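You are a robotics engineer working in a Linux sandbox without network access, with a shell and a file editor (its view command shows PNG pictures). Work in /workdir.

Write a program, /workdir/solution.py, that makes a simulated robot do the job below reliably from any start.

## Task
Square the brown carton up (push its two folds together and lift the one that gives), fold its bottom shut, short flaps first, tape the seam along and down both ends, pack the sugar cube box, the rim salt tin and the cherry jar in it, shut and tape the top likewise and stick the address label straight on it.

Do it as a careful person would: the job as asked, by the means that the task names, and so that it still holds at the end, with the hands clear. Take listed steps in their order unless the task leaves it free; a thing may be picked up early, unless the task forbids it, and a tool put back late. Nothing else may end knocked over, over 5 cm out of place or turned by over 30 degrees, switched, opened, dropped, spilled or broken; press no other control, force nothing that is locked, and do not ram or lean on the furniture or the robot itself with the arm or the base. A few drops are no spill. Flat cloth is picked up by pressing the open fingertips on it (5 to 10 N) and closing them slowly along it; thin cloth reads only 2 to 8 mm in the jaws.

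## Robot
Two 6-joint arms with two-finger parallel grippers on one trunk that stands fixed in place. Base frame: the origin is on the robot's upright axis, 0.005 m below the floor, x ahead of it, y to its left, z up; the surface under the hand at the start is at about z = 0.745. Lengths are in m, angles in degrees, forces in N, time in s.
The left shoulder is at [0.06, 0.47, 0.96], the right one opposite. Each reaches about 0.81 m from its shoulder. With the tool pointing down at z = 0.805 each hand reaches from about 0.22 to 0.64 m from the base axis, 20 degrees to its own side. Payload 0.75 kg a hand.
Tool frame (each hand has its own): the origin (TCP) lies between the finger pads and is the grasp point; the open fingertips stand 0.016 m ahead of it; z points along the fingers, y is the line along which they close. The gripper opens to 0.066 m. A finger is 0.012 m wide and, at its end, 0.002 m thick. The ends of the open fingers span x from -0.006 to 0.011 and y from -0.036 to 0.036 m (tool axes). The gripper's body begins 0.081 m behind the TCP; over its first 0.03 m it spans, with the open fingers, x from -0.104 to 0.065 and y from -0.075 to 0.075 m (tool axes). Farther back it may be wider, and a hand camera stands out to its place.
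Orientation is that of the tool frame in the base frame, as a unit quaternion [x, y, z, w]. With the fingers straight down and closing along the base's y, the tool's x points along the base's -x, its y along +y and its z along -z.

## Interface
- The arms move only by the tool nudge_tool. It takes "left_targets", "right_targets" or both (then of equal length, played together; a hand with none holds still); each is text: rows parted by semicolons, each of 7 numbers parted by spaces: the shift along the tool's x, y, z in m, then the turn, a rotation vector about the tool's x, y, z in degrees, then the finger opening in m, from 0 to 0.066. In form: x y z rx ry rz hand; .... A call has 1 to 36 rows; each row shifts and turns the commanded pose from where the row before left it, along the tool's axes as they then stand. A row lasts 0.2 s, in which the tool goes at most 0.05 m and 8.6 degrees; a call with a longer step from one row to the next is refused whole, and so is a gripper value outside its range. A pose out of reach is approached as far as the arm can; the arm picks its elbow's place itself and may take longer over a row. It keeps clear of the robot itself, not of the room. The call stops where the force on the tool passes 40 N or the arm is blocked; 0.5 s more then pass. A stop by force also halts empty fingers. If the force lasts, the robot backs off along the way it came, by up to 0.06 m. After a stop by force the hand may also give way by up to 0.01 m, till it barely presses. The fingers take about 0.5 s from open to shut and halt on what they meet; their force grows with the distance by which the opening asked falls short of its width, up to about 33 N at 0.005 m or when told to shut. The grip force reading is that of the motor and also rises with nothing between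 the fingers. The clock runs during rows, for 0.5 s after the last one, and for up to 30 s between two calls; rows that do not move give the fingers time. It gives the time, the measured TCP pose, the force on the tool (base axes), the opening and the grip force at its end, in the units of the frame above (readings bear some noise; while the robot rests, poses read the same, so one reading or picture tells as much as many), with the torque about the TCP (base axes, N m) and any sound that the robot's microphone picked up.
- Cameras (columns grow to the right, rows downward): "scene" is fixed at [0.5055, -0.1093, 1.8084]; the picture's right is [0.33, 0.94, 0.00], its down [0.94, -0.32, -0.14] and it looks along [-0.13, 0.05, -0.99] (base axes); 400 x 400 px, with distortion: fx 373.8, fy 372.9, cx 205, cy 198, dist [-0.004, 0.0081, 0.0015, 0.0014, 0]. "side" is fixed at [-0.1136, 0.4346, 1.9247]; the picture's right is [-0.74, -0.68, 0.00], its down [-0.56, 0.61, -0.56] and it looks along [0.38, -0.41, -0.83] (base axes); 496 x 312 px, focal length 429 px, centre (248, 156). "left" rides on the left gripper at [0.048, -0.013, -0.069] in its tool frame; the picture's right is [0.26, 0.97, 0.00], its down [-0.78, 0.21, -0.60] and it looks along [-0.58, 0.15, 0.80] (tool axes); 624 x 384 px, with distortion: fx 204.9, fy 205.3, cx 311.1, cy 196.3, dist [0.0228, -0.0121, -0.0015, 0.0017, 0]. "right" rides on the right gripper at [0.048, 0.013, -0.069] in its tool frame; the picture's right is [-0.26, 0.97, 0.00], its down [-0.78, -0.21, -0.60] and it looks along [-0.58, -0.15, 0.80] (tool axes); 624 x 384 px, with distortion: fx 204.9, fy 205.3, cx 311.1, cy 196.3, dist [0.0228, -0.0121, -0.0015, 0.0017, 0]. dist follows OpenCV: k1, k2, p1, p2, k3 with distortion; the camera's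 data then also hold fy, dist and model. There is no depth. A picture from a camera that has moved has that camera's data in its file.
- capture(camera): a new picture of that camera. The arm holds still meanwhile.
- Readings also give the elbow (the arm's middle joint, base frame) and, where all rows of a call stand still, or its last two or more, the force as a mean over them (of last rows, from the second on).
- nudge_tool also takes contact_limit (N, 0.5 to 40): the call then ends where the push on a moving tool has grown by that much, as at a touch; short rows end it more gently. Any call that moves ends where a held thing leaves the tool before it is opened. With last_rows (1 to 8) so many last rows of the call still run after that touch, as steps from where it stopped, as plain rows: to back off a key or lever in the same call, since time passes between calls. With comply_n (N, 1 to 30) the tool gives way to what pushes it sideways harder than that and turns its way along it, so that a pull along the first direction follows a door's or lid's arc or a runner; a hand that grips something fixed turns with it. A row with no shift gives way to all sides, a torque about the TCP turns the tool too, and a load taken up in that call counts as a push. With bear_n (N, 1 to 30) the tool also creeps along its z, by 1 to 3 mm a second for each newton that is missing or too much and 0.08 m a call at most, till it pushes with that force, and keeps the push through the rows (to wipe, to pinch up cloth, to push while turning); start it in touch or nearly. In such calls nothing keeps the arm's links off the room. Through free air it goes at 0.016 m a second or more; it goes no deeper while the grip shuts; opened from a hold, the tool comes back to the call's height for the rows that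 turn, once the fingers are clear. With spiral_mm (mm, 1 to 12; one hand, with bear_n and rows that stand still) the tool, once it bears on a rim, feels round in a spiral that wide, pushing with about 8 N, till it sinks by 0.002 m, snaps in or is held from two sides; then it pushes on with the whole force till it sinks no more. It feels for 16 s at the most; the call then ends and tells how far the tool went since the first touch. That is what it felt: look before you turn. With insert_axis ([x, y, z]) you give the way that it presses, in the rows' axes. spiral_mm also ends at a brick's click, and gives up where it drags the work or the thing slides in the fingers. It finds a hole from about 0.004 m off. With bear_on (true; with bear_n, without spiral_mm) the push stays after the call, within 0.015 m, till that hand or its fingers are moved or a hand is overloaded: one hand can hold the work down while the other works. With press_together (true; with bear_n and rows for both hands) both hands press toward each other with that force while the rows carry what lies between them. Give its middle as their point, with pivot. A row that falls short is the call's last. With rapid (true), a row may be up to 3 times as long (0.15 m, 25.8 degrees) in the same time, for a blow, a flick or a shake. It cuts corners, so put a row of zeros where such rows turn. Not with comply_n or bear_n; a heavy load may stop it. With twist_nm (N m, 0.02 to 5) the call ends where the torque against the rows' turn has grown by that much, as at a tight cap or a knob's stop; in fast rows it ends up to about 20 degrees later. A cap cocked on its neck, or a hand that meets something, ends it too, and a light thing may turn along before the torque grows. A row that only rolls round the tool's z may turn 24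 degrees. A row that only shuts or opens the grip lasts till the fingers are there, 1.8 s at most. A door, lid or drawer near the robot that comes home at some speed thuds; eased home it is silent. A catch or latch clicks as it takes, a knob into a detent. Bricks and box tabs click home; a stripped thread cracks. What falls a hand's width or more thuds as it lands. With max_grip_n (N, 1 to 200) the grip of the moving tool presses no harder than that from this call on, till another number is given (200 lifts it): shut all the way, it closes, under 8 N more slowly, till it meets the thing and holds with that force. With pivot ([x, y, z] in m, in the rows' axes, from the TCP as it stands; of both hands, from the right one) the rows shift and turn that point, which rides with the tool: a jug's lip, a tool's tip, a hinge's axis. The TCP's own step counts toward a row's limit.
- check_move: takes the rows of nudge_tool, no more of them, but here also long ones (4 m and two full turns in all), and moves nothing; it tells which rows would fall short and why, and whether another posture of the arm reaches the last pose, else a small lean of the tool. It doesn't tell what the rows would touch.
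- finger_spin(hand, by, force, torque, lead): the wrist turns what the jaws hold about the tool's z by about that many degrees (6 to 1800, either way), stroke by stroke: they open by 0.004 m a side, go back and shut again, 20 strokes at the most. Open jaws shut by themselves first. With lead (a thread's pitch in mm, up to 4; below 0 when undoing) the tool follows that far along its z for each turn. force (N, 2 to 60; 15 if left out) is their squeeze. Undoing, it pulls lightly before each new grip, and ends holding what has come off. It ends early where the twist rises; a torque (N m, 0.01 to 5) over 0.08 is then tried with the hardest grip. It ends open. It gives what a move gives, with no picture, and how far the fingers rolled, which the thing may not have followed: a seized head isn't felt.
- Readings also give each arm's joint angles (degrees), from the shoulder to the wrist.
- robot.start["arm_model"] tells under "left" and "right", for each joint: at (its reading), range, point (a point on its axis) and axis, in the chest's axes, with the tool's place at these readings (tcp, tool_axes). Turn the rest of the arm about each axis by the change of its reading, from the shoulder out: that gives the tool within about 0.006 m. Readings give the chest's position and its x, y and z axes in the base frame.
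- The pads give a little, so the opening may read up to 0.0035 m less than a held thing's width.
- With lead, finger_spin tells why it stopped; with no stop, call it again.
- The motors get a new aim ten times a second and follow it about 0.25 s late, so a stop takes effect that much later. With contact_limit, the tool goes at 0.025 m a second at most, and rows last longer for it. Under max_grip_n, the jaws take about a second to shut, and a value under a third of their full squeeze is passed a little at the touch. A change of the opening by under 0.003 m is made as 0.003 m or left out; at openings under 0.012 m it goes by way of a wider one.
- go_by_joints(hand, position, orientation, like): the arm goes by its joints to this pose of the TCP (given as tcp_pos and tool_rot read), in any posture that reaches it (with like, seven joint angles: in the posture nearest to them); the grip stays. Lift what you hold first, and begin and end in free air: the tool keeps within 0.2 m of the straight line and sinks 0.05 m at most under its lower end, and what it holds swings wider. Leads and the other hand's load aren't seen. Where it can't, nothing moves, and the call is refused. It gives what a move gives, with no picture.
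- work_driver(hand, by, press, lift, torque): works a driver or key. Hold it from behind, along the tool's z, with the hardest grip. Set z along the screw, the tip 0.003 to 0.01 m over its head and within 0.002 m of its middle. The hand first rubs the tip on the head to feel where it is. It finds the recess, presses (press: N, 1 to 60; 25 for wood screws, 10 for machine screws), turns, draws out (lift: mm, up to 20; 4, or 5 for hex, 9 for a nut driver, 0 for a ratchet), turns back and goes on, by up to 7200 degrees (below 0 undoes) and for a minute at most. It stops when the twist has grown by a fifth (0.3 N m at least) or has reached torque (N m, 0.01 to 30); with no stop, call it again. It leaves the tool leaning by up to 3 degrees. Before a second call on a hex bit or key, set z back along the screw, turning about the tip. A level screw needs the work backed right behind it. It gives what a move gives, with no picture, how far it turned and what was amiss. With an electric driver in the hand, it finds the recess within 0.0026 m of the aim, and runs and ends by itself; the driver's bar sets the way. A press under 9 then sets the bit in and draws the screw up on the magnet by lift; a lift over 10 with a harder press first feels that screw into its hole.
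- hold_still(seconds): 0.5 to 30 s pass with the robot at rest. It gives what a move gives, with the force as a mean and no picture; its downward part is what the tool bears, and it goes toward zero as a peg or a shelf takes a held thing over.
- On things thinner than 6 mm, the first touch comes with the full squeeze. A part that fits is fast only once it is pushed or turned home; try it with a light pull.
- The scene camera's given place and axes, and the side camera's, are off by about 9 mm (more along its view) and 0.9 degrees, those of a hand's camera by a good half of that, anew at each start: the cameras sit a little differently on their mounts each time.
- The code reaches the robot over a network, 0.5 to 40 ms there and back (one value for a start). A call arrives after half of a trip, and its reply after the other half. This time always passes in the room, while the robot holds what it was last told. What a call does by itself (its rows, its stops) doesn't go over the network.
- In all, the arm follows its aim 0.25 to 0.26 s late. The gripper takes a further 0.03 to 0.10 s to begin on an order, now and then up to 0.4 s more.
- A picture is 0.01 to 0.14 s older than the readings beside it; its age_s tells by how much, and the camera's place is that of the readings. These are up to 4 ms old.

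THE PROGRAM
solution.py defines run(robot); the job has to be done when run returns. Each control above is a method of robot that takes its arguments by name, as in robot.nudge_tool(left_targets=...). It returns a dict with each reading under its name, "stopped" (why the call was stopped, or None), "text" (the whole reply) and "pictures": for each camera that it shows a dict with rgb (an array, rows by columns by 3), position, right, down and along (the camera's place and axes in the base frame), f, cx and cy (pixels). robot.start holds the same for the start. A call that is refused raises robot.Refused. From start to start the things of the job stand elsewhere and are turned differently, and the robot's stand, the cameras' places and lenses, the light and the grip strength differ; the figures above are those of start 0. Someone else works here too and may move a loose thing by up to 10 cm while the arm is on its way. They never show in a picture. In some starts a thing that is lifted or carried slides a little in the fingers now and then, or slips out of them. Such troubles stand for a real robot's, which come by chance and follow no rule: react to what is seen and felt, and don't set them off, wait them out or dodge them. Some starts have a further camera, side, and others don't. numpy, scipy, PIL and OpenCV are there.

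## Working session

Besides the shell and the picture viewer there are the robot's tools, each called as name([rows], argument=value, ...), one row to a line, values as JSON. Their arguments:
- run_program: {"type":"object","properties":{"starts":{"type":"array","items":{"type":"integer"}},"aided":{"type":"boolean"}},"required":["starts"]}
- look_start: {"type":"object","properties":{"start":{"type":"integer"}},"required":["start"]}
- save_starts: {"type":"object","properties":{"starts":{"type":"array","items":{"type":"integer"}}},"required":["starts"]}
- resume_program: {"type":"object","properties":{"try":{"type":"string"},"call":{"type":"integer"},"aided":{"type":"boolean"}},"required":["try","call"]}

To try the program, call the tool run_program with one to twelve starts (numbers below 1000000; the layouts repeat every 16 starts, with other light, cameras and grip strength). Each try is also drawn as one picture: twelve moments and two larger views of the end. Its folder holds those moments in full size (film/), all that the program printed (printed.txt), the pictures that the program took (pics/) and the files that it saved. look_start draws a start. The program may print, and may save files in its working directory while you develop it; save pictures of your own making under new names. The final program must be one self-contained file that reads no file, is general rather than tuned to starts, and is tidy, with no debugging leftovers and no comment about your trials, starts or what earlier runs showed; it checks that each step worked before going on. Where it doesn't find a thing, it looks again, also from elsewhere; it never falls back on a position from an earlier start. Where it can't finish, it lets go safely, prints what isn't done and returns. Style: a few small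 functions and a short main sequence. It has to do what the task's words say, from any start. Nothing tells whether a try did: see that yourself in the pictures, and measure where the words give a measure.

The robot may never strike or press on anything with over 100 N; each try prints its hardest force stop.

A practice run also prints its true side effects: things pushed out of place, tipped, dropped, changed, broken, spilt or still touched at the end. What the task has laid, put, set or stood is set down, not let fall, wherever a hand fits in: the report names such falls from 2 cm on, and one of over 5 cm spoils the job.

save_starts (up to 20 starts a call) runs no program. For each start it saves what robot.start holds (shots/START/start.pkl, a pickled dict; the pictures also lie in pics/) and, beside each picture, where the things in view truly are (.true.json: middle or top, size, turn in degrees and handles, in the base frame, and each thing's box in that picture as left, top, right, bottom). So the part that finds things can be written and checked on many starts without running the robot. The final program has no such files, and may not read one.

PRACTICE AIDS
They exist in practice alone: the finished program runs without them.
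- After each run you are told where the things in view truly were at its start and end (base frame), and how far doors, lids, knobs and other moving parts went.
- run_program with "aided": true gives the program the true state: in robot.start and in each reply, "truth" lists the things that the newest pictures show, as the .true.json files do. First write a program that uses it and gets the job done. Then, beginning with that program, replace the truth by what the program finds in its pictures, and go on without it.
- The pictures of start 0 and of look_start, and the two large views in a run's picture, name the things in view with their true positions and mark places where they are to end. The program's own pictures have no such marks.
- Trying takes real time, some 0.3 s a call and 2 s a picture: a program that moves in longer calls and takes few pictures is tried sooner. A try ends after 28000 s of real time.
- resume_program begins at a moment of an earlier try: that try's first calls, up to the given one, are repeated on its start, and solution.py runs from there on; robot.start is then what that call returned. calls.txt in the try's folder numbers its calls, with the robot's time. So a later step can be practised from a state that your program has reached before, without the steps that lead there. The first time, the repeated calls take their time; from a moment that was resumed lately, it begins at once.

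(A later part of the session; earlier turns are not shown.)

```bash
cd /workdir && cat src/50_tape.py
```

```text
# ---------------------------------------------------------------- the tape gun

GUN_GRASP = tips([-0.033, -0.019, 0.012], 0, 56, 180)
GUN_PADS, GUN_HUB = (-0.033, 0, 0.012), ring(0.038, 0.053, 0.036, 0.008, 100)
GUN_BALLS = np.array([(0.01, 0, 0.029, 0), (-0.14, -0.019, 0.029, 0.018), (-0.1, -0.019, 0.029, 0.018),
                      (0.11, -0.025, 0.029, 0.028), (0.14, -0.051, 0.012, 0.013), (0.14, -0.051, 0.046, 0.013),
                      *((*point, 0.031) for point in ring(0.027, 0.029, 0.033, 0.008, 6))])
TAPED = [(line(-0.11, 0.11, 0, SHUT), line(-0.11, 0.11, y, SHUT), WARM, 0.25) for y in (-0.05, 0.05)]
ROLLER, ON_WALL, ON_TOP = shift(0.14, -0.051, 0.029), LONG + 0.0125, SHUT + 0.012
SHOVES = (90, 0), (90, 180), (60, 180)


def shove_gun(rig, gun, end, dip, roll, lean=0, edge=0.0):
    """Slides the tape gun over the table by its handle, and leans it over an edge that lies so far to its left."""
    right, grasp = rig.right, tips([-0.072 if gun.tipped else -0.052, -0.019, 0.018], 0, dip, roll)

    def route():
        poses = [between(gun.pose, end, share) @ turn(X, share * lean, edge * Y) for share in (0.25, 0.5, 0.75, 1)]
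        return [pose @ grasp for pose in (*poses, poses[-1] @ shift(z=0.06), shift(z=0.09) @ poses[-1] @ shift(z=0.06))]

    rig.stand(apply(end, [(0.033, 0.008, 0), (-0.04, 0.008, 0)]))
    right.grip = opening = OPEN if gun.tipped else 0.05
    rig.enter({right: [shift(z=0.15) @ gun.pose @ grasp, gun.pose @ grasp, *route()]})
    rig.confirm(right, gun)
    rig.move({right: [gun.pose @ shift(z=0.05) @ grasp, gun.pose @ grasp]})
    rig.jaws(right, 0)
    rig.holds(right, 0.015, 0.038, gun.name)
    rig.move({right: route()[:4]}, step=0.008, degrees=2)
    rig.jaws(right, opening)
    rig.move({right: route()[4:]}, step=0.015)


def topplings(gun):
    """The options of shove_gun that lean a tipped tape gun so far that it settles a quarter turn on."""
    lean, edge = ((48, -0.048), (80, -0.101))[gun.tipped - 1]
    return [(gun, gun.pose @ shift(y=0.07), dip, roll, lean, edge) for dip, roll in SHOVES]


def hold_gun(arm, seat):
    """Notes that a hand holds the tape gun at a pose in the tool's frame."""
    arm.held, arm.load = seat, (0.42, np.c_[apply(seat, GUN_BALLS[:, :3]), GUN_BALLS[:, 3]])


def check_gun(rig):
    """Measures how the tape gun has slid and swung in the fingers, by the outline of its roll's red hub."""
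    right = rig.right
    rig.holds(right, 0.015, 0.028, "tape gun")
    for view in rig.look(right):
        view.figure = np.clip((view.tone - view.camera.card) @ RED / 0.5, 0, 1.1)
        fits = []
        for rough in (-10, 0, 10, 20):
            def seat(numbers):
                return inverse(GUN_GRASP) @ shift(*numbers[:3]) @ turn(Y, rough + numbers[3], GUN_PADS)

            numbers, hits = fit_edges([view], lambda trial: apply(right.pose @ seat(trial), GUN_HUB),
                                      np.array([0.01, 0.004, 0.01, 10]), (36, 24, 14, 8, 5, 4))
            fits.append((hits, np.hypot(numbers[0] / 2, numbers[2]), seat(numbers * (1, 0, 1, 1))))
        hits, slid, seat = max(fits, key=lambda fit: fit[0])
        require(hits > 14 and slid < 0.012, "the tape gun has slipped in the fingers")
        hold_gun(right, seat)


def take_gun(rig, gun):
    """Lifts the tape gun by its handle, close to the roll."""
    right = rig.right
    right.grip = 0.045
    rig.enter({right: [gun.pose @ shift(-0.03, 0, 0.15) @ GUN_GRASP, gun.pose @ GUN_GRASP]})
    rig.confirm(right, gun)
    rig.move({right: [gun.pose @ shift(z=0.07) @ GUN_GRASP, gun.pose @ GUN_GRASP]})
    rig.settle(right)
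    rig.jaws(right, 0)
    rig.holds(right, 0.015, 0.028, gun.name)
    right.cargo, right.taken = gun, right.q
    hold_gun(right, inverse(GUN_GRASP))
    rig.move({right: [gun.pose @ shift(z=0.09) @ GUN_GRASP]}, step=0.008)
    check_gun(rig)


def return_gun(cell):
    gun = cell.things["gun"]
    cell.find(gun, [], gun.pose[:3, 3], 0.1, [cell.right])
    put_right(cell, gun, shove_gun, topplings, [cell.right])
    if np.any(np.greater(apart(gun.pose, cell.gun_home), (0.025, 12))):
        perform(cell, remove, removals(gun, cell.gun_home), cell.besides(gun))
        gun.pose = cell.gun_home
        cell.confirm(cell.right, gun)


def roller_at(frame, seat, x, z, angle, push_x=0.0, push_z=0.0):
    """The hand's pose that has the gun's roller at (x, z) of the carton with its handle at an angle from the way it goes,
    allowing for how the grip gives under the roller's push."""
    handle = -heading(0, angle)
    roller = shift(x, 0, z)
    roller[:3, :3] = np.column_stack([-handle, np.cross(Y, handle), -Y])
    hand, push = roller @ inverse(seat @ ROLLER), np.array([push_x, 0, push_z])
    pads = apply(hand, (0, 0, 0.012))
    torque = np.cross(roller[:3, 3] - pads, push) @ hand[:3, 0]
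    return frame @ shift(*0.002 * push) @ turn(hand[:3, 0], 20 * torque, pads) @ hand


def run_tape(rig, frame, angle, aside):
    """Rolls tape up the far end wall, along the seam and down the near one, and cuts it. The left hand holds the carton."""
    left, right = rig.arms
    low = max(0.015, ROBOT_BASE[1][2] - 0.031 - frame[2, 3])
    onto = [(0.16, 0.12, 100), (0.155, 0.012, angle), (ON_WALL, 0.012, angle)]
    up = [(ON_WALL, 0.012, angle, -4.5), (ON_WALL, 0.048, angle, -4.5), (ON_WALL, ON_TOP, angle - 8, -3),
          (0.095, ON_TOP, 84, 0, -6), (0.06, ON_TOP, 80, 0, -6)]
    along = [(-0.122, ON_TOP, 80, 0, -6), (-0.122, ON_TOP, 78), (-0.13, ON_TOP, 45), (-0.141, 0.064, 25),
             (-0.142, 0.04, 22), (-ON_WALL, 0.04, 22, 4.5), (-ON_WALL, low, 22, 4.5)]
    cut = [(-0.142, low, 40), (-0.15, 0, 65), (-0.165, -0.015, 75)]

    def route(stages):
        return [roller_at(frame, right.held, *stage) for stage in stages]

    rig.enter({right: route(onto + up + along + cut)})
    check_gun(rig)
    rig.move({right: route(onto)})
    rig.leave(0.1 * (right.goal[2] - PUSHING_ELBOW))
    rig.bear(left, 18)
    rig.move({right: route(up)}, step=0.005, degrees=2.5)
    rig.bear(left, 0)
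    holds = [frame @ tips([x, 0.066, 0.06], -35, 32, -30) for x in (-0.03, -0.05, -0.07)]
    left.grip, beside = 0.0, next((hold for hold in holds if left.postures(hold @ shift(z=0.006))), holds[-1])
    rig.move({left: [shift(z=0.025) @ left.aim, shift(z=0.02) @ beside, beside]})
    rig.bear(left, 22)
    rig.move({right: route(along)}, step=0.005, degrees=2.5)
    rig.leave(0.05 * (right.goal[2] - PUSHING_ELBOW) + 0.011)
    away = frame @ shift(*-0.075 * heading(-aside)) @ inverse(frame) @ route(cut)[-1]
    rig.move({right: [*route(cut), away]}, step=0.006, degrees=3)
    rig.move({right: [shift(z=0.06) @ away, *route([(-0.17, 0.11, 75), (0.05, 0.12, 80)])]}, step=0.015)
    rig.bear(left, 0)
    rig.move({left: [shift(z=0.03) @ beside @ shift(z=-0.03)]})
```

```bash
cd /workdir && cat src/45_flaps.py && cat src/90_main.py
```

```text
# ---------------------------------------------------------------- folding the flaps

def on_flap(inward, angle, reach, along, gap):
    """A point a gap outside the flap that folds along `inward`, when that is folded by an angle."""
    cos, sin = np.cos(np.radians(angle)), np.sin(np.radians(angle))
    hinge = -inward * (0.122, 0.087, 0) + Z * (0.056 if inward[1] else 0.0515) + along * np.abs(np.cross(Z, inward))
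    return hinge + reach * (sin * inward + cos * Z) + gap * (sin * Z - cos * inward)


def crease_short_flaps(rig, frame, fold, roll):
    """Folds both short flaps in by an angle and lets them spring back. With a roll, the right hand pushes with a pad."""
    left, right = rig.arms
    left.grip, right.grip = OPEN, 0.05 if roll else 0.0

    def left_tips(angle, gap):
        return tips(on_flap(X, angle, 0.064, 0, gap + 0.003), 0, np.interp(angle, (0, 30, 70), (3, 21, 55)))

    def right_tips(angle, gap):
        side = 0.002 if roll else np.interp(angle, (0, 90), (0.012, 0.003))
        reach = np.interp(angle, (0, 60), (0.068, 0.061))
        return shift(-right.grip / 2) @ tips(on_flap(-X, angle, reach, 0, gap + side), 0, 90, roll)

    def routes(stages):
        return {left: [frame @ left_tips(*stage) for stage in stages],
                right: [frame @ right_tips(*stage) for stage in stages]}

    folding = routes([(0, 0.022), *((angle, 0) for angle in range(0, fold + 1, 10))])
    rig.enter(folding)
    rig.move(folding, step=0.008)
    rig.move(routes([(angle, 0) for angle in range(fold, fold // 3, -12)]), step=0.008)
    rig.move({left: [shift(z=0.01) @ left.aim @ shift(z=-0.06)], right: [shift(z=0.07) @ right.aim]}, step=0.02)


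def press_front_flap(rig, frame, along):
    """Presses the front flap down with the right hand, which begins at some place along it and ends clear of the left."""
    def press(angle, gap=0.002):
        reach, aside = np.interp(angle, (40, 70), (0.071, 0.062)), np.interp(angle, (70, 80), (along, 0.05))
        return frame @ tips(on_flap(Y, angle, reach, aside, gap), 90, np.interp(angle, (0, 60, 80, 90), (45, 60, 60, 80)))

    right, route = rig.right, [press(0, 0.04), *map(press, range(0, 91, 10))]
    right.grip = 0.03
    rig.enter({right: route}, frame[2, 3] + 0.19)
    rig.move({right: route})


def press_back_flap(rig, frame):
    """Presses the back flap down with the left hand, which stays astride the seam and relieves the right."""
    left = rig.left
    route = [frame @ tips(on_flap(-Y, angle, 0.065, -0.048, gap), -28, 40) @ shift(y=-0.034)
             for angle, gap in ((25, 0.03), *((angle, 0.004) for angle in range(30, 91, 10)))]
    left.grip = OPEN
    rig.enter({left: route}, frame[2, 3] + 0.19)
    rig.move({left: route})
    rig.bear(left, 8)
    rig.rise(rig.right)


def fold_long_flaps(rig, frame):
    """Folds the long flaps over the short ones, which the right hand holds down meanwhile."""
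    left, right = rig.arms
    pinch = [frame @ shift(x, 0.087, 0.056) @ turn(X, angle) @ tips([0, 0, 0.06], 0, 12)
             for x, angle in ((-0.17, 0), *((-0.09, angle) for angle in range(0, 71, 10)))]
    wedge = [frame @ shift(0.065, y, z) @ turn(X, 30) @ tips([0, 0, 0], 0, 51, -90) @ shift(y=0.019)
             for y, z in ((0.027, 0.19), (0.027, 0.047), (0.013, 0.097), (0.013, 0.19))]
    left.grip, right.grip = 0.05, 0.036
    rig.enter({left: pinch}, frame[2, 3] + 0.1)
    rig.move({left: pinch[1:2]})
    rig.jaws(left, 0)
    rig.holds(left, 0.0005, 0.008, "flap")
    rig.enter({right: wedge}, frame[2, 3] + 0.19)
    rig.move({right: wedge[1:2]})
    rig.move({left: pinch[1:6]}, step=0.008, degrees=4)
    rig.move({right: wedge[2:]})
    rig.move({left: pinch[6:]}, step=0.008, degrees=4)
    press_front_flap(rig, frame, -0.07)
    rig.jaws(left, 0.02)
    rig.move({left: [left.aim @ shift(z=-0.07)]})
    press_back_flap(rig, frame)


def bring_carton(cell, yaws, work):
    """Slides the carton to the handiest place at one of these angles with room for some work on it, unless it has that.

    If one slide does not get it there, it is taken half of the way first."""
    carton = cell.carton

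    def ways(end, share):
        return [(carton, between(carton.pose, end, share), corner, dip, aslant)
                for corner in (1, -1) for dip, aslant in ((9, 45), (35, 45), (9, 25), (30, 25), (45, 30), (45, 18))]

    def work_on_the_carton(rig, end, share):
        rig.fill(apply(end, carton.points))
        work(rig, carton.at(end))
        rig.also(slide, ways(end, share))

    for least, worth in ((0.005, (0.015, 5)), (0.001, (0.008, 3)), *[(-0.003, (0.004, 2))] * 3):
        turned = min(yaws) - 6 < yaw_of(carton.pose) < max(yaws) + 6
        if turned and possible(cell, work, [(carton,)], cell.besides(carton), least):
            return carton
        try:
            end, share = make_room(cell, work_on_the_carton, itertools.product(work_places(carton, yaws), [1]))
        except Cramped:
            end, share = make_room(cell, work_on_the_carton, itertools.product(work_places(carton, yaws), [0.5]))
        if np.any(np.greater(apart(carton.pose, end), worth)):
            _, carton.pose, *_ = perform(cell, slide, ways(end, share), cell.besides(carton))
            cell.locate(carton)
        elif least < 0:
            return carton
    raise Cramped("the carton does not slide to where there is room")


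def creasings(carton):
    """The options for each pass over the short flaps. An untaped carton gets a gentle one first."""
    passes = ((30, (90, -90)), (110, [0]))[SHUT in carton.ends:]
    return [[(carton.frame, fold, roll) for roll in rolls] for fold, rolls in passes]


def room_to_crease(rig, carton):
    """Counts the room for creasing a carton that may come to stand a little turned."""
    for yaw in (4, -4):
        for options in creasings(carton.at(carton.pose @ turn(Z, yaw)))[::-1]:
            rig.also(crease_short_flaps, options)


def crease(cell):
    """Folds the short flaps at the carton's upper end."""
    carton = cell.carton
    for i in range(len(creasings(carton))):
        if not possible(cell, crease_short_flaps, creasings(carton)[i], cell.besides(carton), -0.001):
            bring_carton(cell, ACROSS, room_to_crease)
        perform(cell, crease_short_flaps, creasings(carton)[i], cell.besides(carton))
        cell.locate(carton)


def tapings(carton):
    return itertools.product([carton.frame], (118, 106), (0, 15, 30))


def room_to_tape(rig, *way):
    """Counts the room for taping with a gun that may droop in the fingers."""
    for droop in (18, 0):
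        hold_gun(rig.right, inverse(GUN_GRASP) @ turn(Y, droop, GUN_PADS))
        run_tape(rig, *way)


def place_for_taping(cell):
    """Brings the carton to where it can be shut, and taped even if the shutting shifts it a little."""
    def close(rig, carton):
        fold_long_flaps(rig, carton.frame)
        for stray in (np.eye(4), place(0.004, 0.012, 0, 4)):
            room_to_tape(rig, carton.frame @ stray, 106, 15)

    bring_carton(cell, ASLANT, close)


def shut(cell):
    """Folds the long flaps down; the left hand stays on them."""
    carton = cell.carton
    fold_long_flaps(cell, carton.frame)
    cell.locate(Carton(carton.pose, 0, carton.ends[0], SHUT), arms=[cell.right])


def flaps_down(left):
    """Whether the left hand bears on flaps that lie flat."""
    return left.push.any() and -0.012 < left.lag[2] < 0.009


def taped(cell):
    """Looks whether tape runs along the seam and down both ends."""
    def face_far_end(rig, yaw):
        rig.enter({rig.right: [carton.pose @ tool((LONG, 0, 0.08), yaw, 48) @ shift(z=-0.37)]})
        rig.leave(rig.right.leeway([rig.right.q]))

    carton = cell.locate(cell.carton)
    perform(cell, face_far_end, zip((135, 125, 115, 108)), cell.besides())
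    near, far = cell.views[0], *cell.look(cell.right)
    return cell.shows(TAPED) and min(tape_tail(near, carton, -1), tape_tail(far, carton, 1)) > 0.1


def tape(cell):
    """Tapes the seam. Unless the flaps are held down where that can be done, the carton is first placed and shut anew."""
    carton, gun = cell.carton, cell.things["gun"]
    if not (flaps_down(cell.left) and possible(cell, room_to_tape, tapings(carton), cell.besides(carton, gun), -0.004)):
        cell.let_go(cell.left)
        if taped(cell):
            return
        place_for_taping(cell)
        press_front_flap(cell, carton.frame, 0.05)
        press_back_flap(cell, carton.frame)
        cell.locate(carton, arms=[cell.right])
        require(flaps_down(cell.left), "the flaps do not go down")
    put_right(cell, gun, shove_gun, topplings, [cell.right])
    free(cell, gun, take_gun, lambda moved: [(moved,)])
    take_gun(cell, gun)
    perform(cell, run_tape, tapings(carton), cell.besides(carton, gun))
    cell.put_back(cell.right)
    require(taped(cell), "the tape does not run along the seam and down both ends")


# ---------------------------------------------------------------- the job

JOB = [("square the carton up", square_up),
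       ("fold its bottom shut", stand_on_end, crease, place_for_taping, shut),
       ("tape the bottom", tape),
       ("pack the goods", turn_upright, pack_one, pack_one, pack_one),
       ("fold the top shut", crease, place_for_taping, shut),
       ("tape the top", tape),
       ("stick the label on", label),
       ("put the tape gun back", return_gun)]


def recover(cell, arms):
    """Lets go after a mishap, and looks for whatever has slipped out of a hand and for the carton."""
    losses = {arm: np.r_[arm.pose[:2, 3], arm.cargo.pose[2, 3]] for arm in arms if arm.lost_load}
    cell.let_go(*arms)
    require(all(arm.load is NO_LOAD for arm in arms), "a hand cannot set its load down")
    for arm, below in losses.items():
        cell.find(arm.cargo, [], below, 0.2, arms)
    cell.locate(cell.carton, arms=arms)


def attempt(cell, step):
    """Tries a step up to five times, letting go and looking again in between. If room was short, it makes do with less."""
    cell.daring = 0.0
    for _ in range(4):
        try:
            return step(cell)
        except Failed as trouble:
            cell.daring += 0.002 * isinstance(trouble, Cramped)
        recover(cell, [cell.right] if step is tape else cell.arms[::-1])
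    step(cell)


def run(robot):
    cell, remaining = Cell(robot), list(JOB)
    try:
        survey(cell)
        while remaining:
            for step in remaining[0][1:]:
                attempt(cell, step)
            remaining.pop(0)
    except (Failed, robot.Refused) as trouble:
        print("Stopped because %s. Not done: %s." % (trouble, ", ".join(words for words, *_ in remaining)))
    cell.let_go(cell.right, cell.left)
```

```bash
cd /workdir && cat src/28_cell.py src/25_eyes.py && cat tmp/fine.py && cat m.sh
```

```text
class Cell(Rig):
    """The robot with its cameras and what it knows of its table."""

    def __init__(self, robot):
        super().__init__(robot)
        self.cameras = {arm: Camera(arm.side if arm else "scene", robot.start, arm) for arm in (*self.arms, None)}
        self.things = known_things()
        self.carton = self.things.pop("flat")
        self.table = self.gun_home = self.views = None
        self.daring = 0.0

    def besides(self, *things):
        return [thing for thing in (self.carton, *self.things.values()) if thing not in things]

    def leave(self, room):
        """Tells a rehearsal of a margin."""

    def fill(self, points, radii=0.0):
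        """Tells a rehearsal that something will pass through these points."""

    def avoid(self, arm, thing):
        """Tells a rehearsal that a hand should now be clear of a thing which it touches at other times."""

    def stand(self, points):
        """Tells a rehearsal that these points need the table under them."""

    def holds(self, arm, low, high, name):
        require(low < arm.width < high, "the hand does not hold the " + name)

    def put_back(self, arm):
        """Sets a hand's load down where it was taken."""
        path = arm.climb(arm.taken, arm.fk(arm.taken)[2, 3] + 0.105)
        if apart(arm.aim, arm.fk(arm.taken))[0] > 0.12:
            self.descend({arm: path[-1]})
        self.swing({arm: arm.taken}, 0.6)
        arm.load = NO_LOAD
        self.jaws(arm, min(arm.width + 0.024, OPEN))
        self.play({arm: path})

    def let_go(self, *arms):
        """Frees hands after a step that went wrong, as far as they can move."""
        for arm in arms:
            arm.push = np.zeros(3)
            with contextlib.suppress(Failed):
                if arm.load is not NO_LOAD and not arm.lost_load:
                    self.put_back(arm)
                arm.load = NO_LOAD
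                self.jaws(arm, min(arm.width + 0.02, OPEN))
                self.move({arm: [shift(z=0.01) @ arm.aim @ shift(z=-0.03)]})
            with contextlib.suppress(Failed):
                self.park(arm)

    def feel(self, steps, count, give, free=np.inf):
        """Moves hands on by small steps until they lag by `give` more than in free air. Gives their lag in free air."""
        def lag():
            return sum(arm.lag @ unit(step) for arm, step in steps.items())

        for _ in range(count):
            if lag() > free + give:
                return free
            self.move({arm: [shift(*step) @ arm.aim] for arm, step in steps.items()})
            free = min(free, lag())
        raise Failed("the fingers met nothing")

    def touch_table(self, arm):
        """Corrects an arm's height by touching the table."""
        lever = np.linalg.norm((arm.aim[:3, 3] - arm.shoulder)[:2])
        self.feel({arm: -0.004 * lever * Z}, 20, 0.001 + 0.015 * lever ** 2)
        corners = apply(arm.pose, grid((-0.006, 0.006), (-arm.grip / 2, arm.grip / 2), [0.016]))
        error = corners[:, 2].min() - self.carton.pose[2, 3]
        require(error < 0.006, "the fingers do not get down to the table")
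        arm.shoulder, arm.sent, arm.goal = arm.shoulder - error * Z, shift(z=-error) @ arm.sent, arm.reading

    def look(self, *arms):
        self.wait()
        return [self.cameras[arm].look(self.robot) for arm in arms]

    def watch(self, arms, point, distance, swerve=0):
        """Turns empty hands toward a point from some distance."""
        self.rise(*arms)
        for arm in arms:
            arm.grip = OPEN
        self.enter({arm: [viewpoint(arm, point, distance, swerve)] for arm in arms})

    def find(self, thing, views, near, reach, arms):
        """Finds a thing in several views, and looks again from elsewhere while they do not show it."""
        swerves = [-25, 25, 0]
        while not (len(views) > 1 and thing.spot(views, near, reach)):
            require(swerves, "the %s is not to be seen" % thing.name)
            self.watch(arms, near, 0.36, swerves.pop())
            views += self.look(*arms, None)

    def confirm(self, arm, thing):
        """Takes a last look at a thing under the hand. Fails, after finding it anew, if it has been moved."""
        before, views = thing.pose, self.look(arm)
        seen = thing.spot(views, before[:3, 3], 0.06, yaw_of(before))
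        if not seen or np.any(np.greater(apart(before, thing.pose), (0.018, 16))):
            self.find(thing, views, before[:3, 3], 0.2, [arm])
            raise Failed("the %s has been moved" % thing.name)

    def locate(self, *shapes, arms=None):
        """Finds the carton near where it should be, in the first of these shapes unless another fits clearly better."""
        arms, views = arms or self.arms, []
        for swerve in (0, 25, -25):
            self.watch(arms, apply(shapes[0].pose, 0.06 * Z), 0.37, swerve)
            views += self.look(*arms, None)
            fits = [fit_carton(views, shape) for shape in shapes]
            best = np.argmax([hits * (0.87 if i else 1) for i, (*_, hits) in enumerate(fits)])
            if fits[best][2] > 25 * len(views):
                self.carton, self.views = shapes[best], views
                self.carton.pose, self.carton.skew, _ = fits[best]
                return self.carton
        raise Failed("the carton is not to be seen")

    def shows(self, marks):
        """Whether the carton had these marks on it when it was last located."""
        (x, y, z), steps = self.carton.frame[:3, 3], span(0.008, 0.004)
        return search(self.views, marks, z, x + steps, y + steps, [yaw_of(self.carton.pose)])[1] > 0.4


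def viewpoint(arm, point, distance, swerve):
    """A pose within easy reach in which the hand points at a point."""
    bearing = np.degrees(np.arctan2(*(point - arm.shoulder)[1::-1])) + swerve
    for dip in (62, 52, 72, 44, 82, 36, 92):
        pose = tool(point, bearing, dip) @ shift(0.12 * distance, 0, -distance)
        if any(arm.leeway([q]) > 0.01 and (arm.chain(q)[1][3] - arm.shoulder) @ heading(bearing) > 0.1
               for q in arm.postures(pose)):
            break
    return pose


def fit_carton(views, carton):
    """The carton's pose and skew in degrees as the views show it, and how many points of its outline agree."""
    poses = around(carton.pose, span(0.12, 0.015), span(0.12, 0.015), span(28, 7))
    corners, scores = np.array([apply(pose, carton.corners) for pose in poses]), np.zeros(len(poses))
    for view in views:
        mixes, _, normals = outline(view, corners[0])
        pixels = view.project(mixes @ corners)
        distances = np.linalg.norm(mixes @ corners[0] - view.pose[:3, 3], axis=1)
        for gap in (0.008, 0.02):
            step = normals * gap * view.camera.focal / distances[:, None]
            inner, outer = (sample(view.figure, pixels + side * step) for side in (-1, 1))
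            scores += np.nansum(inner - outer, 1) + np.nansum(np.minimum(inner - 0.7, 0), 1)
    rough = poses[np.argmax(scores)]

    def body(numbers):
        x, y, yaw, skew = numbers
        return apply(rough @ place(x, y, 0, yaw), carton.corners + np.radians(skew) * carton.shear)

    (x, y, yaw, skew), hits = fit_edges(views, body, np.array([0.02, 0.02, 8, 5]), (14, 8, 5, 4))
    return rough @ place(x, y, 0, yaw), skew, hits


def find_table(views, things):
    """An outline around the things that keeps well inside the table, which is paler than card and than the floor."""
    middles = np.array([thing.pose[:3, 3] for thing in things])
    xs, ys = (np.arange(row.min() - reach, row.max() + reach, 0.01) for row, reach in zip(middles.T, (0.25, 0.14)))
    spots = grid(xs, ys, middles[:1, 2]).reshape(len(xs), len(ys), 3)
    tones = np.array([sample(view.tone, view.project(spots)) - view.camera.card for view in views])
    brown, pale = tones @ WARM > -0.2, (tones @ WARM < -0.2) & (tones @ BRIGHT > 0)
    inside = cv2.erode((pale.sum(0) > 2 * brown.sum(0) + 1).astype(np.uint8), np.ones((5, 5))) > 0
    return cv2.convexHull(np.r_[spots[inside], middles][:, :2].astype(np.float32))


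def survey(cell):
    """Looks over the whole table, calibrates the robot and finds everything."""
    for arm in cell.arms:
        cell.resync(arm)
    cell.rise(*cell.arms)
    views = []
    for i, pair in enumerate(SURVEY):
        cell.swing({arm: arm.postures(tool(view[:3], *view[3:]))[0] for arm, view in zip(cell.arms, pair)})
        views += cell.look(*cell.arms, *[None] * (i % 6 == 1))
    flat = cell.carton
    cell.find(flat, views, np.array([0.38, -0.16, 0.74]), 0.24, cell.arms)
    flat.pose = calibrate(views, flat.pose)
    for name, thing in cell.things.items():
        x, y = {"gun": (0.45, -0.58), "leaflet": (0.7, -0.25)}.get(name, (0.45, 0.18))
        cell.find(thing, views, np.array([x, y, flat.pose[2, 3]]), 0.32, [cell.left if y > 0 else cell.right])
    cell.table, cell.gun_home = find_table(views, cell.besides()), cell.things["gun"].pose


# ---------------------------------------------------------------- the survey

SURVEY = [((0.37, 0.12, 1.1, -90, 90, -60), (0.42, -0.34, 1.11, -40, 50, 30)),
          ((0.3, 0.06, 1.03, -30, 80, -30), (0.43, -0.46, 1.0, 0, 100, 90)),
          ((0.26, 0.21, 1.02, -50, 90, -60), (0.28, -0.28, 0.99, 20, 90, 30)),
          ((0.27, 0.08, 1.03, -30, 30, 90), (0.31, -0.31, 1.0, 0, 60, -30)),
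          ((0.39, 0.23, 1.09, -40, 100, 60), (0.41, -0.37, 0.99, -10, 30, -90)),
          ((0.26, 0.07, 0.96, -70, 80, 90), (0.44, -0.33, 1.06, 50, 100, -60)),
          ((0.43, 0.02, 0.97, -70, 50, 60), (0.28, -0.44, 1.0, 90, 30, 90)),
          ((0.38, 0.23, 0.98, -70, 50, -30), (0.26, -0.53, 1.06, 20, 50, 0))]
FINGER_CORNERS = np.array([(0.0067, -0.0339, 0.016), (0.0067, 0.0339, 0.016)])


def finger_corners(views):
    """The pixels at which a hand's camera shows the far corners of its open fingertips."""
    view = views[0]
    brightest = np.exp(np.max([view.tone[..., 0] for view in views], 0))
    hand = view.pose @ inverse(view.camera.seat)
    corners = []
    for corner in FINGER_CORNERS:
        expected, beyond = view.project(apply(hand, [corner, corner * (1.07, 0.99, 1.06)]))
        pixels = (expected + grid(np.arange(-36, 37), np.arange(-36, 37))).astype(int)
        values = brightest[pixels[:, 1], pixels[:, 0]]
        dark = pixels[values < np.percentile(values, [1, 80]) @ (0.6, 0.4)]
        ahead = dark @ unit(beyond - expected)
        corners.append(dark[ahead > ahead.max() - 1].mean(0))
    return np.array(corners)


def calibrate(views, rough):
    """Learns the errors of all cameras and joints from the flat carton's outline. Gives its exact place."""
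    albums = {view.camera: [other for other in views if other.camera is view.camera] for view in views}
    inside = apply(rough, grid(np.linspace(-0.11, 0.11, 12), np.linspace(-0.25, 0.08, 16), [0]))
    for camera, album in albums.items():
        tones = np.vstack([sample(view.tone, view.project(inside)) for view in album])
        camera.card = np.median(tones[tones @ WARM > 0.38], 0)
    seats = {camera: camera.seat for camera in albums}
    fingers = {album[0]: finger_corners(album) for camera, album in albums.items() if camera.arm}

    def body(numbers):
        for camera, errors in zip(albums, numbers[4:].reshape(-1, 12)):
            camera.seat = seats[camera] @ twist(errors[:6])
            if camera.arm:
                camera.arm.offset = errors[6:]
        for view in views:
            view.settle()
        return apply(rough @ place(*numbers[:4]), FLAT)

    def finger_misses():
        return 3 * np.ravel([view.project(apply(view.pose @ inverse(view.camera.seat), FINGER_CORNERS)) - pixels
                             for view, pixels in fingers.items()])

    on_arm = (0.008, 0.008, 0.012, 0.012, 0.012, 0.012, 0.02, 0.012, 0.012, 0.06, 0.03, 0.03)
    fixed = (0.008, 0.008, 0.015, 0.02, 0.02, 0.02, 0, 0, 0, 0, 0, 0)
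    spread = np.hstack([(0.1, 0.1, 0.005, 20)] + [on_arm if camera.arm else fixed for camera in albums])
    numbers, _ = fit_edges(views, body, spread, (36, 24, 14, 8, 5, 4), finger_misses)
    body(numbers)
    return rough @ place(*numbers[:4])
def gtrace(c,tag):
    r=c.robot
    for cam in ['side']*('side' in CAMS)+['scene','right']:
        r.capture(camera=cam); t=r.T.get('red tape gun')
        if t and t['n']==r.n: break
    K=true_frame(r.T,4,r.n)[0]; F=c.carton.frame; K=K@min((turn(a,d) for a,d in ((X,0),(X,180),(Y,180),(Z,180))),key=lambda T:apart(K@T,F)[1]); I=inverse(K); a,h=apply(I,t['centre']),apply(I,t['handles'][0]); d=h-a
    ang=np.degrees(np.arctan2(d[2],-d[0]))+11.2; s,co=np.sin(np.radians(ang)),np.cos(np.radians(ang)); ou=d[1]/np.linalg.norm(d); ro=a-.14*ou*Y+.14*np.array([co,0,-s])-.051*np.array([s,0,co])
    B=inverse(F)@c.right.pose@c.right.held@ROLLER
    print('#%d'%r.n,tag,'rigid',(B[[0,2],3]*1e3).round(),'%.0f'%np.degrees(np.arctan2(-B[2,0],B[0,0])),'true',(ro*1e3).round(),'%.1f out %.0f'%(ang,57.3*ou),'lag',(-c.right.lag@F[:3,:3]*1e3).round(),'w%.1f'%(c.right.width*1e3),*[x.split(':')[1].upper() for x in r.H]); r.H=[]
def st(c,*stages):
    for s in stages: _move(c,{c.right:[roller_at(c.carton.frame,c.right.held,*s)]},step=.005,degrees=2.5); gtrace(c,fmt(s))
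def first(c):
    left,right=c.arms; frame=c.carton.frame; angle=118; take_gun(c,c.things['gun'])
    route=lambda S:[roller_at(frame,right.held,*s) for s in S]
    c.enter({right:route([(0.16,0.12,100),(ON_WALL,.012,angle),(.06,ON_TOP,80),(-.122,ON_TOP,80),(-.142,.04,22)])}); check_gun(c)
    st(c,(0.16, 0.12, 100), (0.155, 0.012, angle), (ON_WALL, 0.012, angle),(ON_WALL, 0.012, angle, -4.5),(ON_WALL, 0.03, angle, -4.5), (ON_WALL, 0.048, angle, -4.5), (ON_WALL, ON_TOP, angle - 8, -3),(0.095, ON_TOP, 84, 0, -6), (0.06, ON_TOP, 80, 0, -6)) if c.bear(left,18) is None else 0
    c.bear(left,0); left.grip=0.; beside=frame@tips([-.03,0.066,0.06],-35,32,-30)
    c.move({left: [shift(z=0.025) @ left.aim, shift(z=0.02) @ beside, beside]}); c.bear(left,22)
    st(c,(-0.122, ON_TOP, 80, 0, -6))
def second(c):
    st(c,(-0.122, ON_TOP, 78), (-0.13, ON_TOP, 45), (-0.141, 0.064, 25),(-0.142, 0.048, 22),*[(-ON_WALL,.048-.004*i,a,4.5) for i,a in enumerate((22,20,18,16,14,12,15,18,20,22,24,26,29,32))])
# m.sh 'RUN/pkl:step,step' ... : one resume program for several starts ([X=extra code])
cd /workdir; python3 - "$@" <<'P' > dev/rg.py
import sys,os
print(os.environ.get('X',''))
print('def A(f):\n    def g(c): attempt(c,f)\n    g.__name__=f.__name__; return g')
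print('def run(robot):\n    k=int(os.getcwd().split("start")[1].split("/")[0].split("_")[0])')
for a in sys.argv[1:]:
    p,s=a.split(':'); p=p.replace('_','_start',1); print('    if k==%s: steps(robot,"%s",%s)'%(p.split('start')[1].split('/')[0],p,s))
P
sh b.sh rg
```

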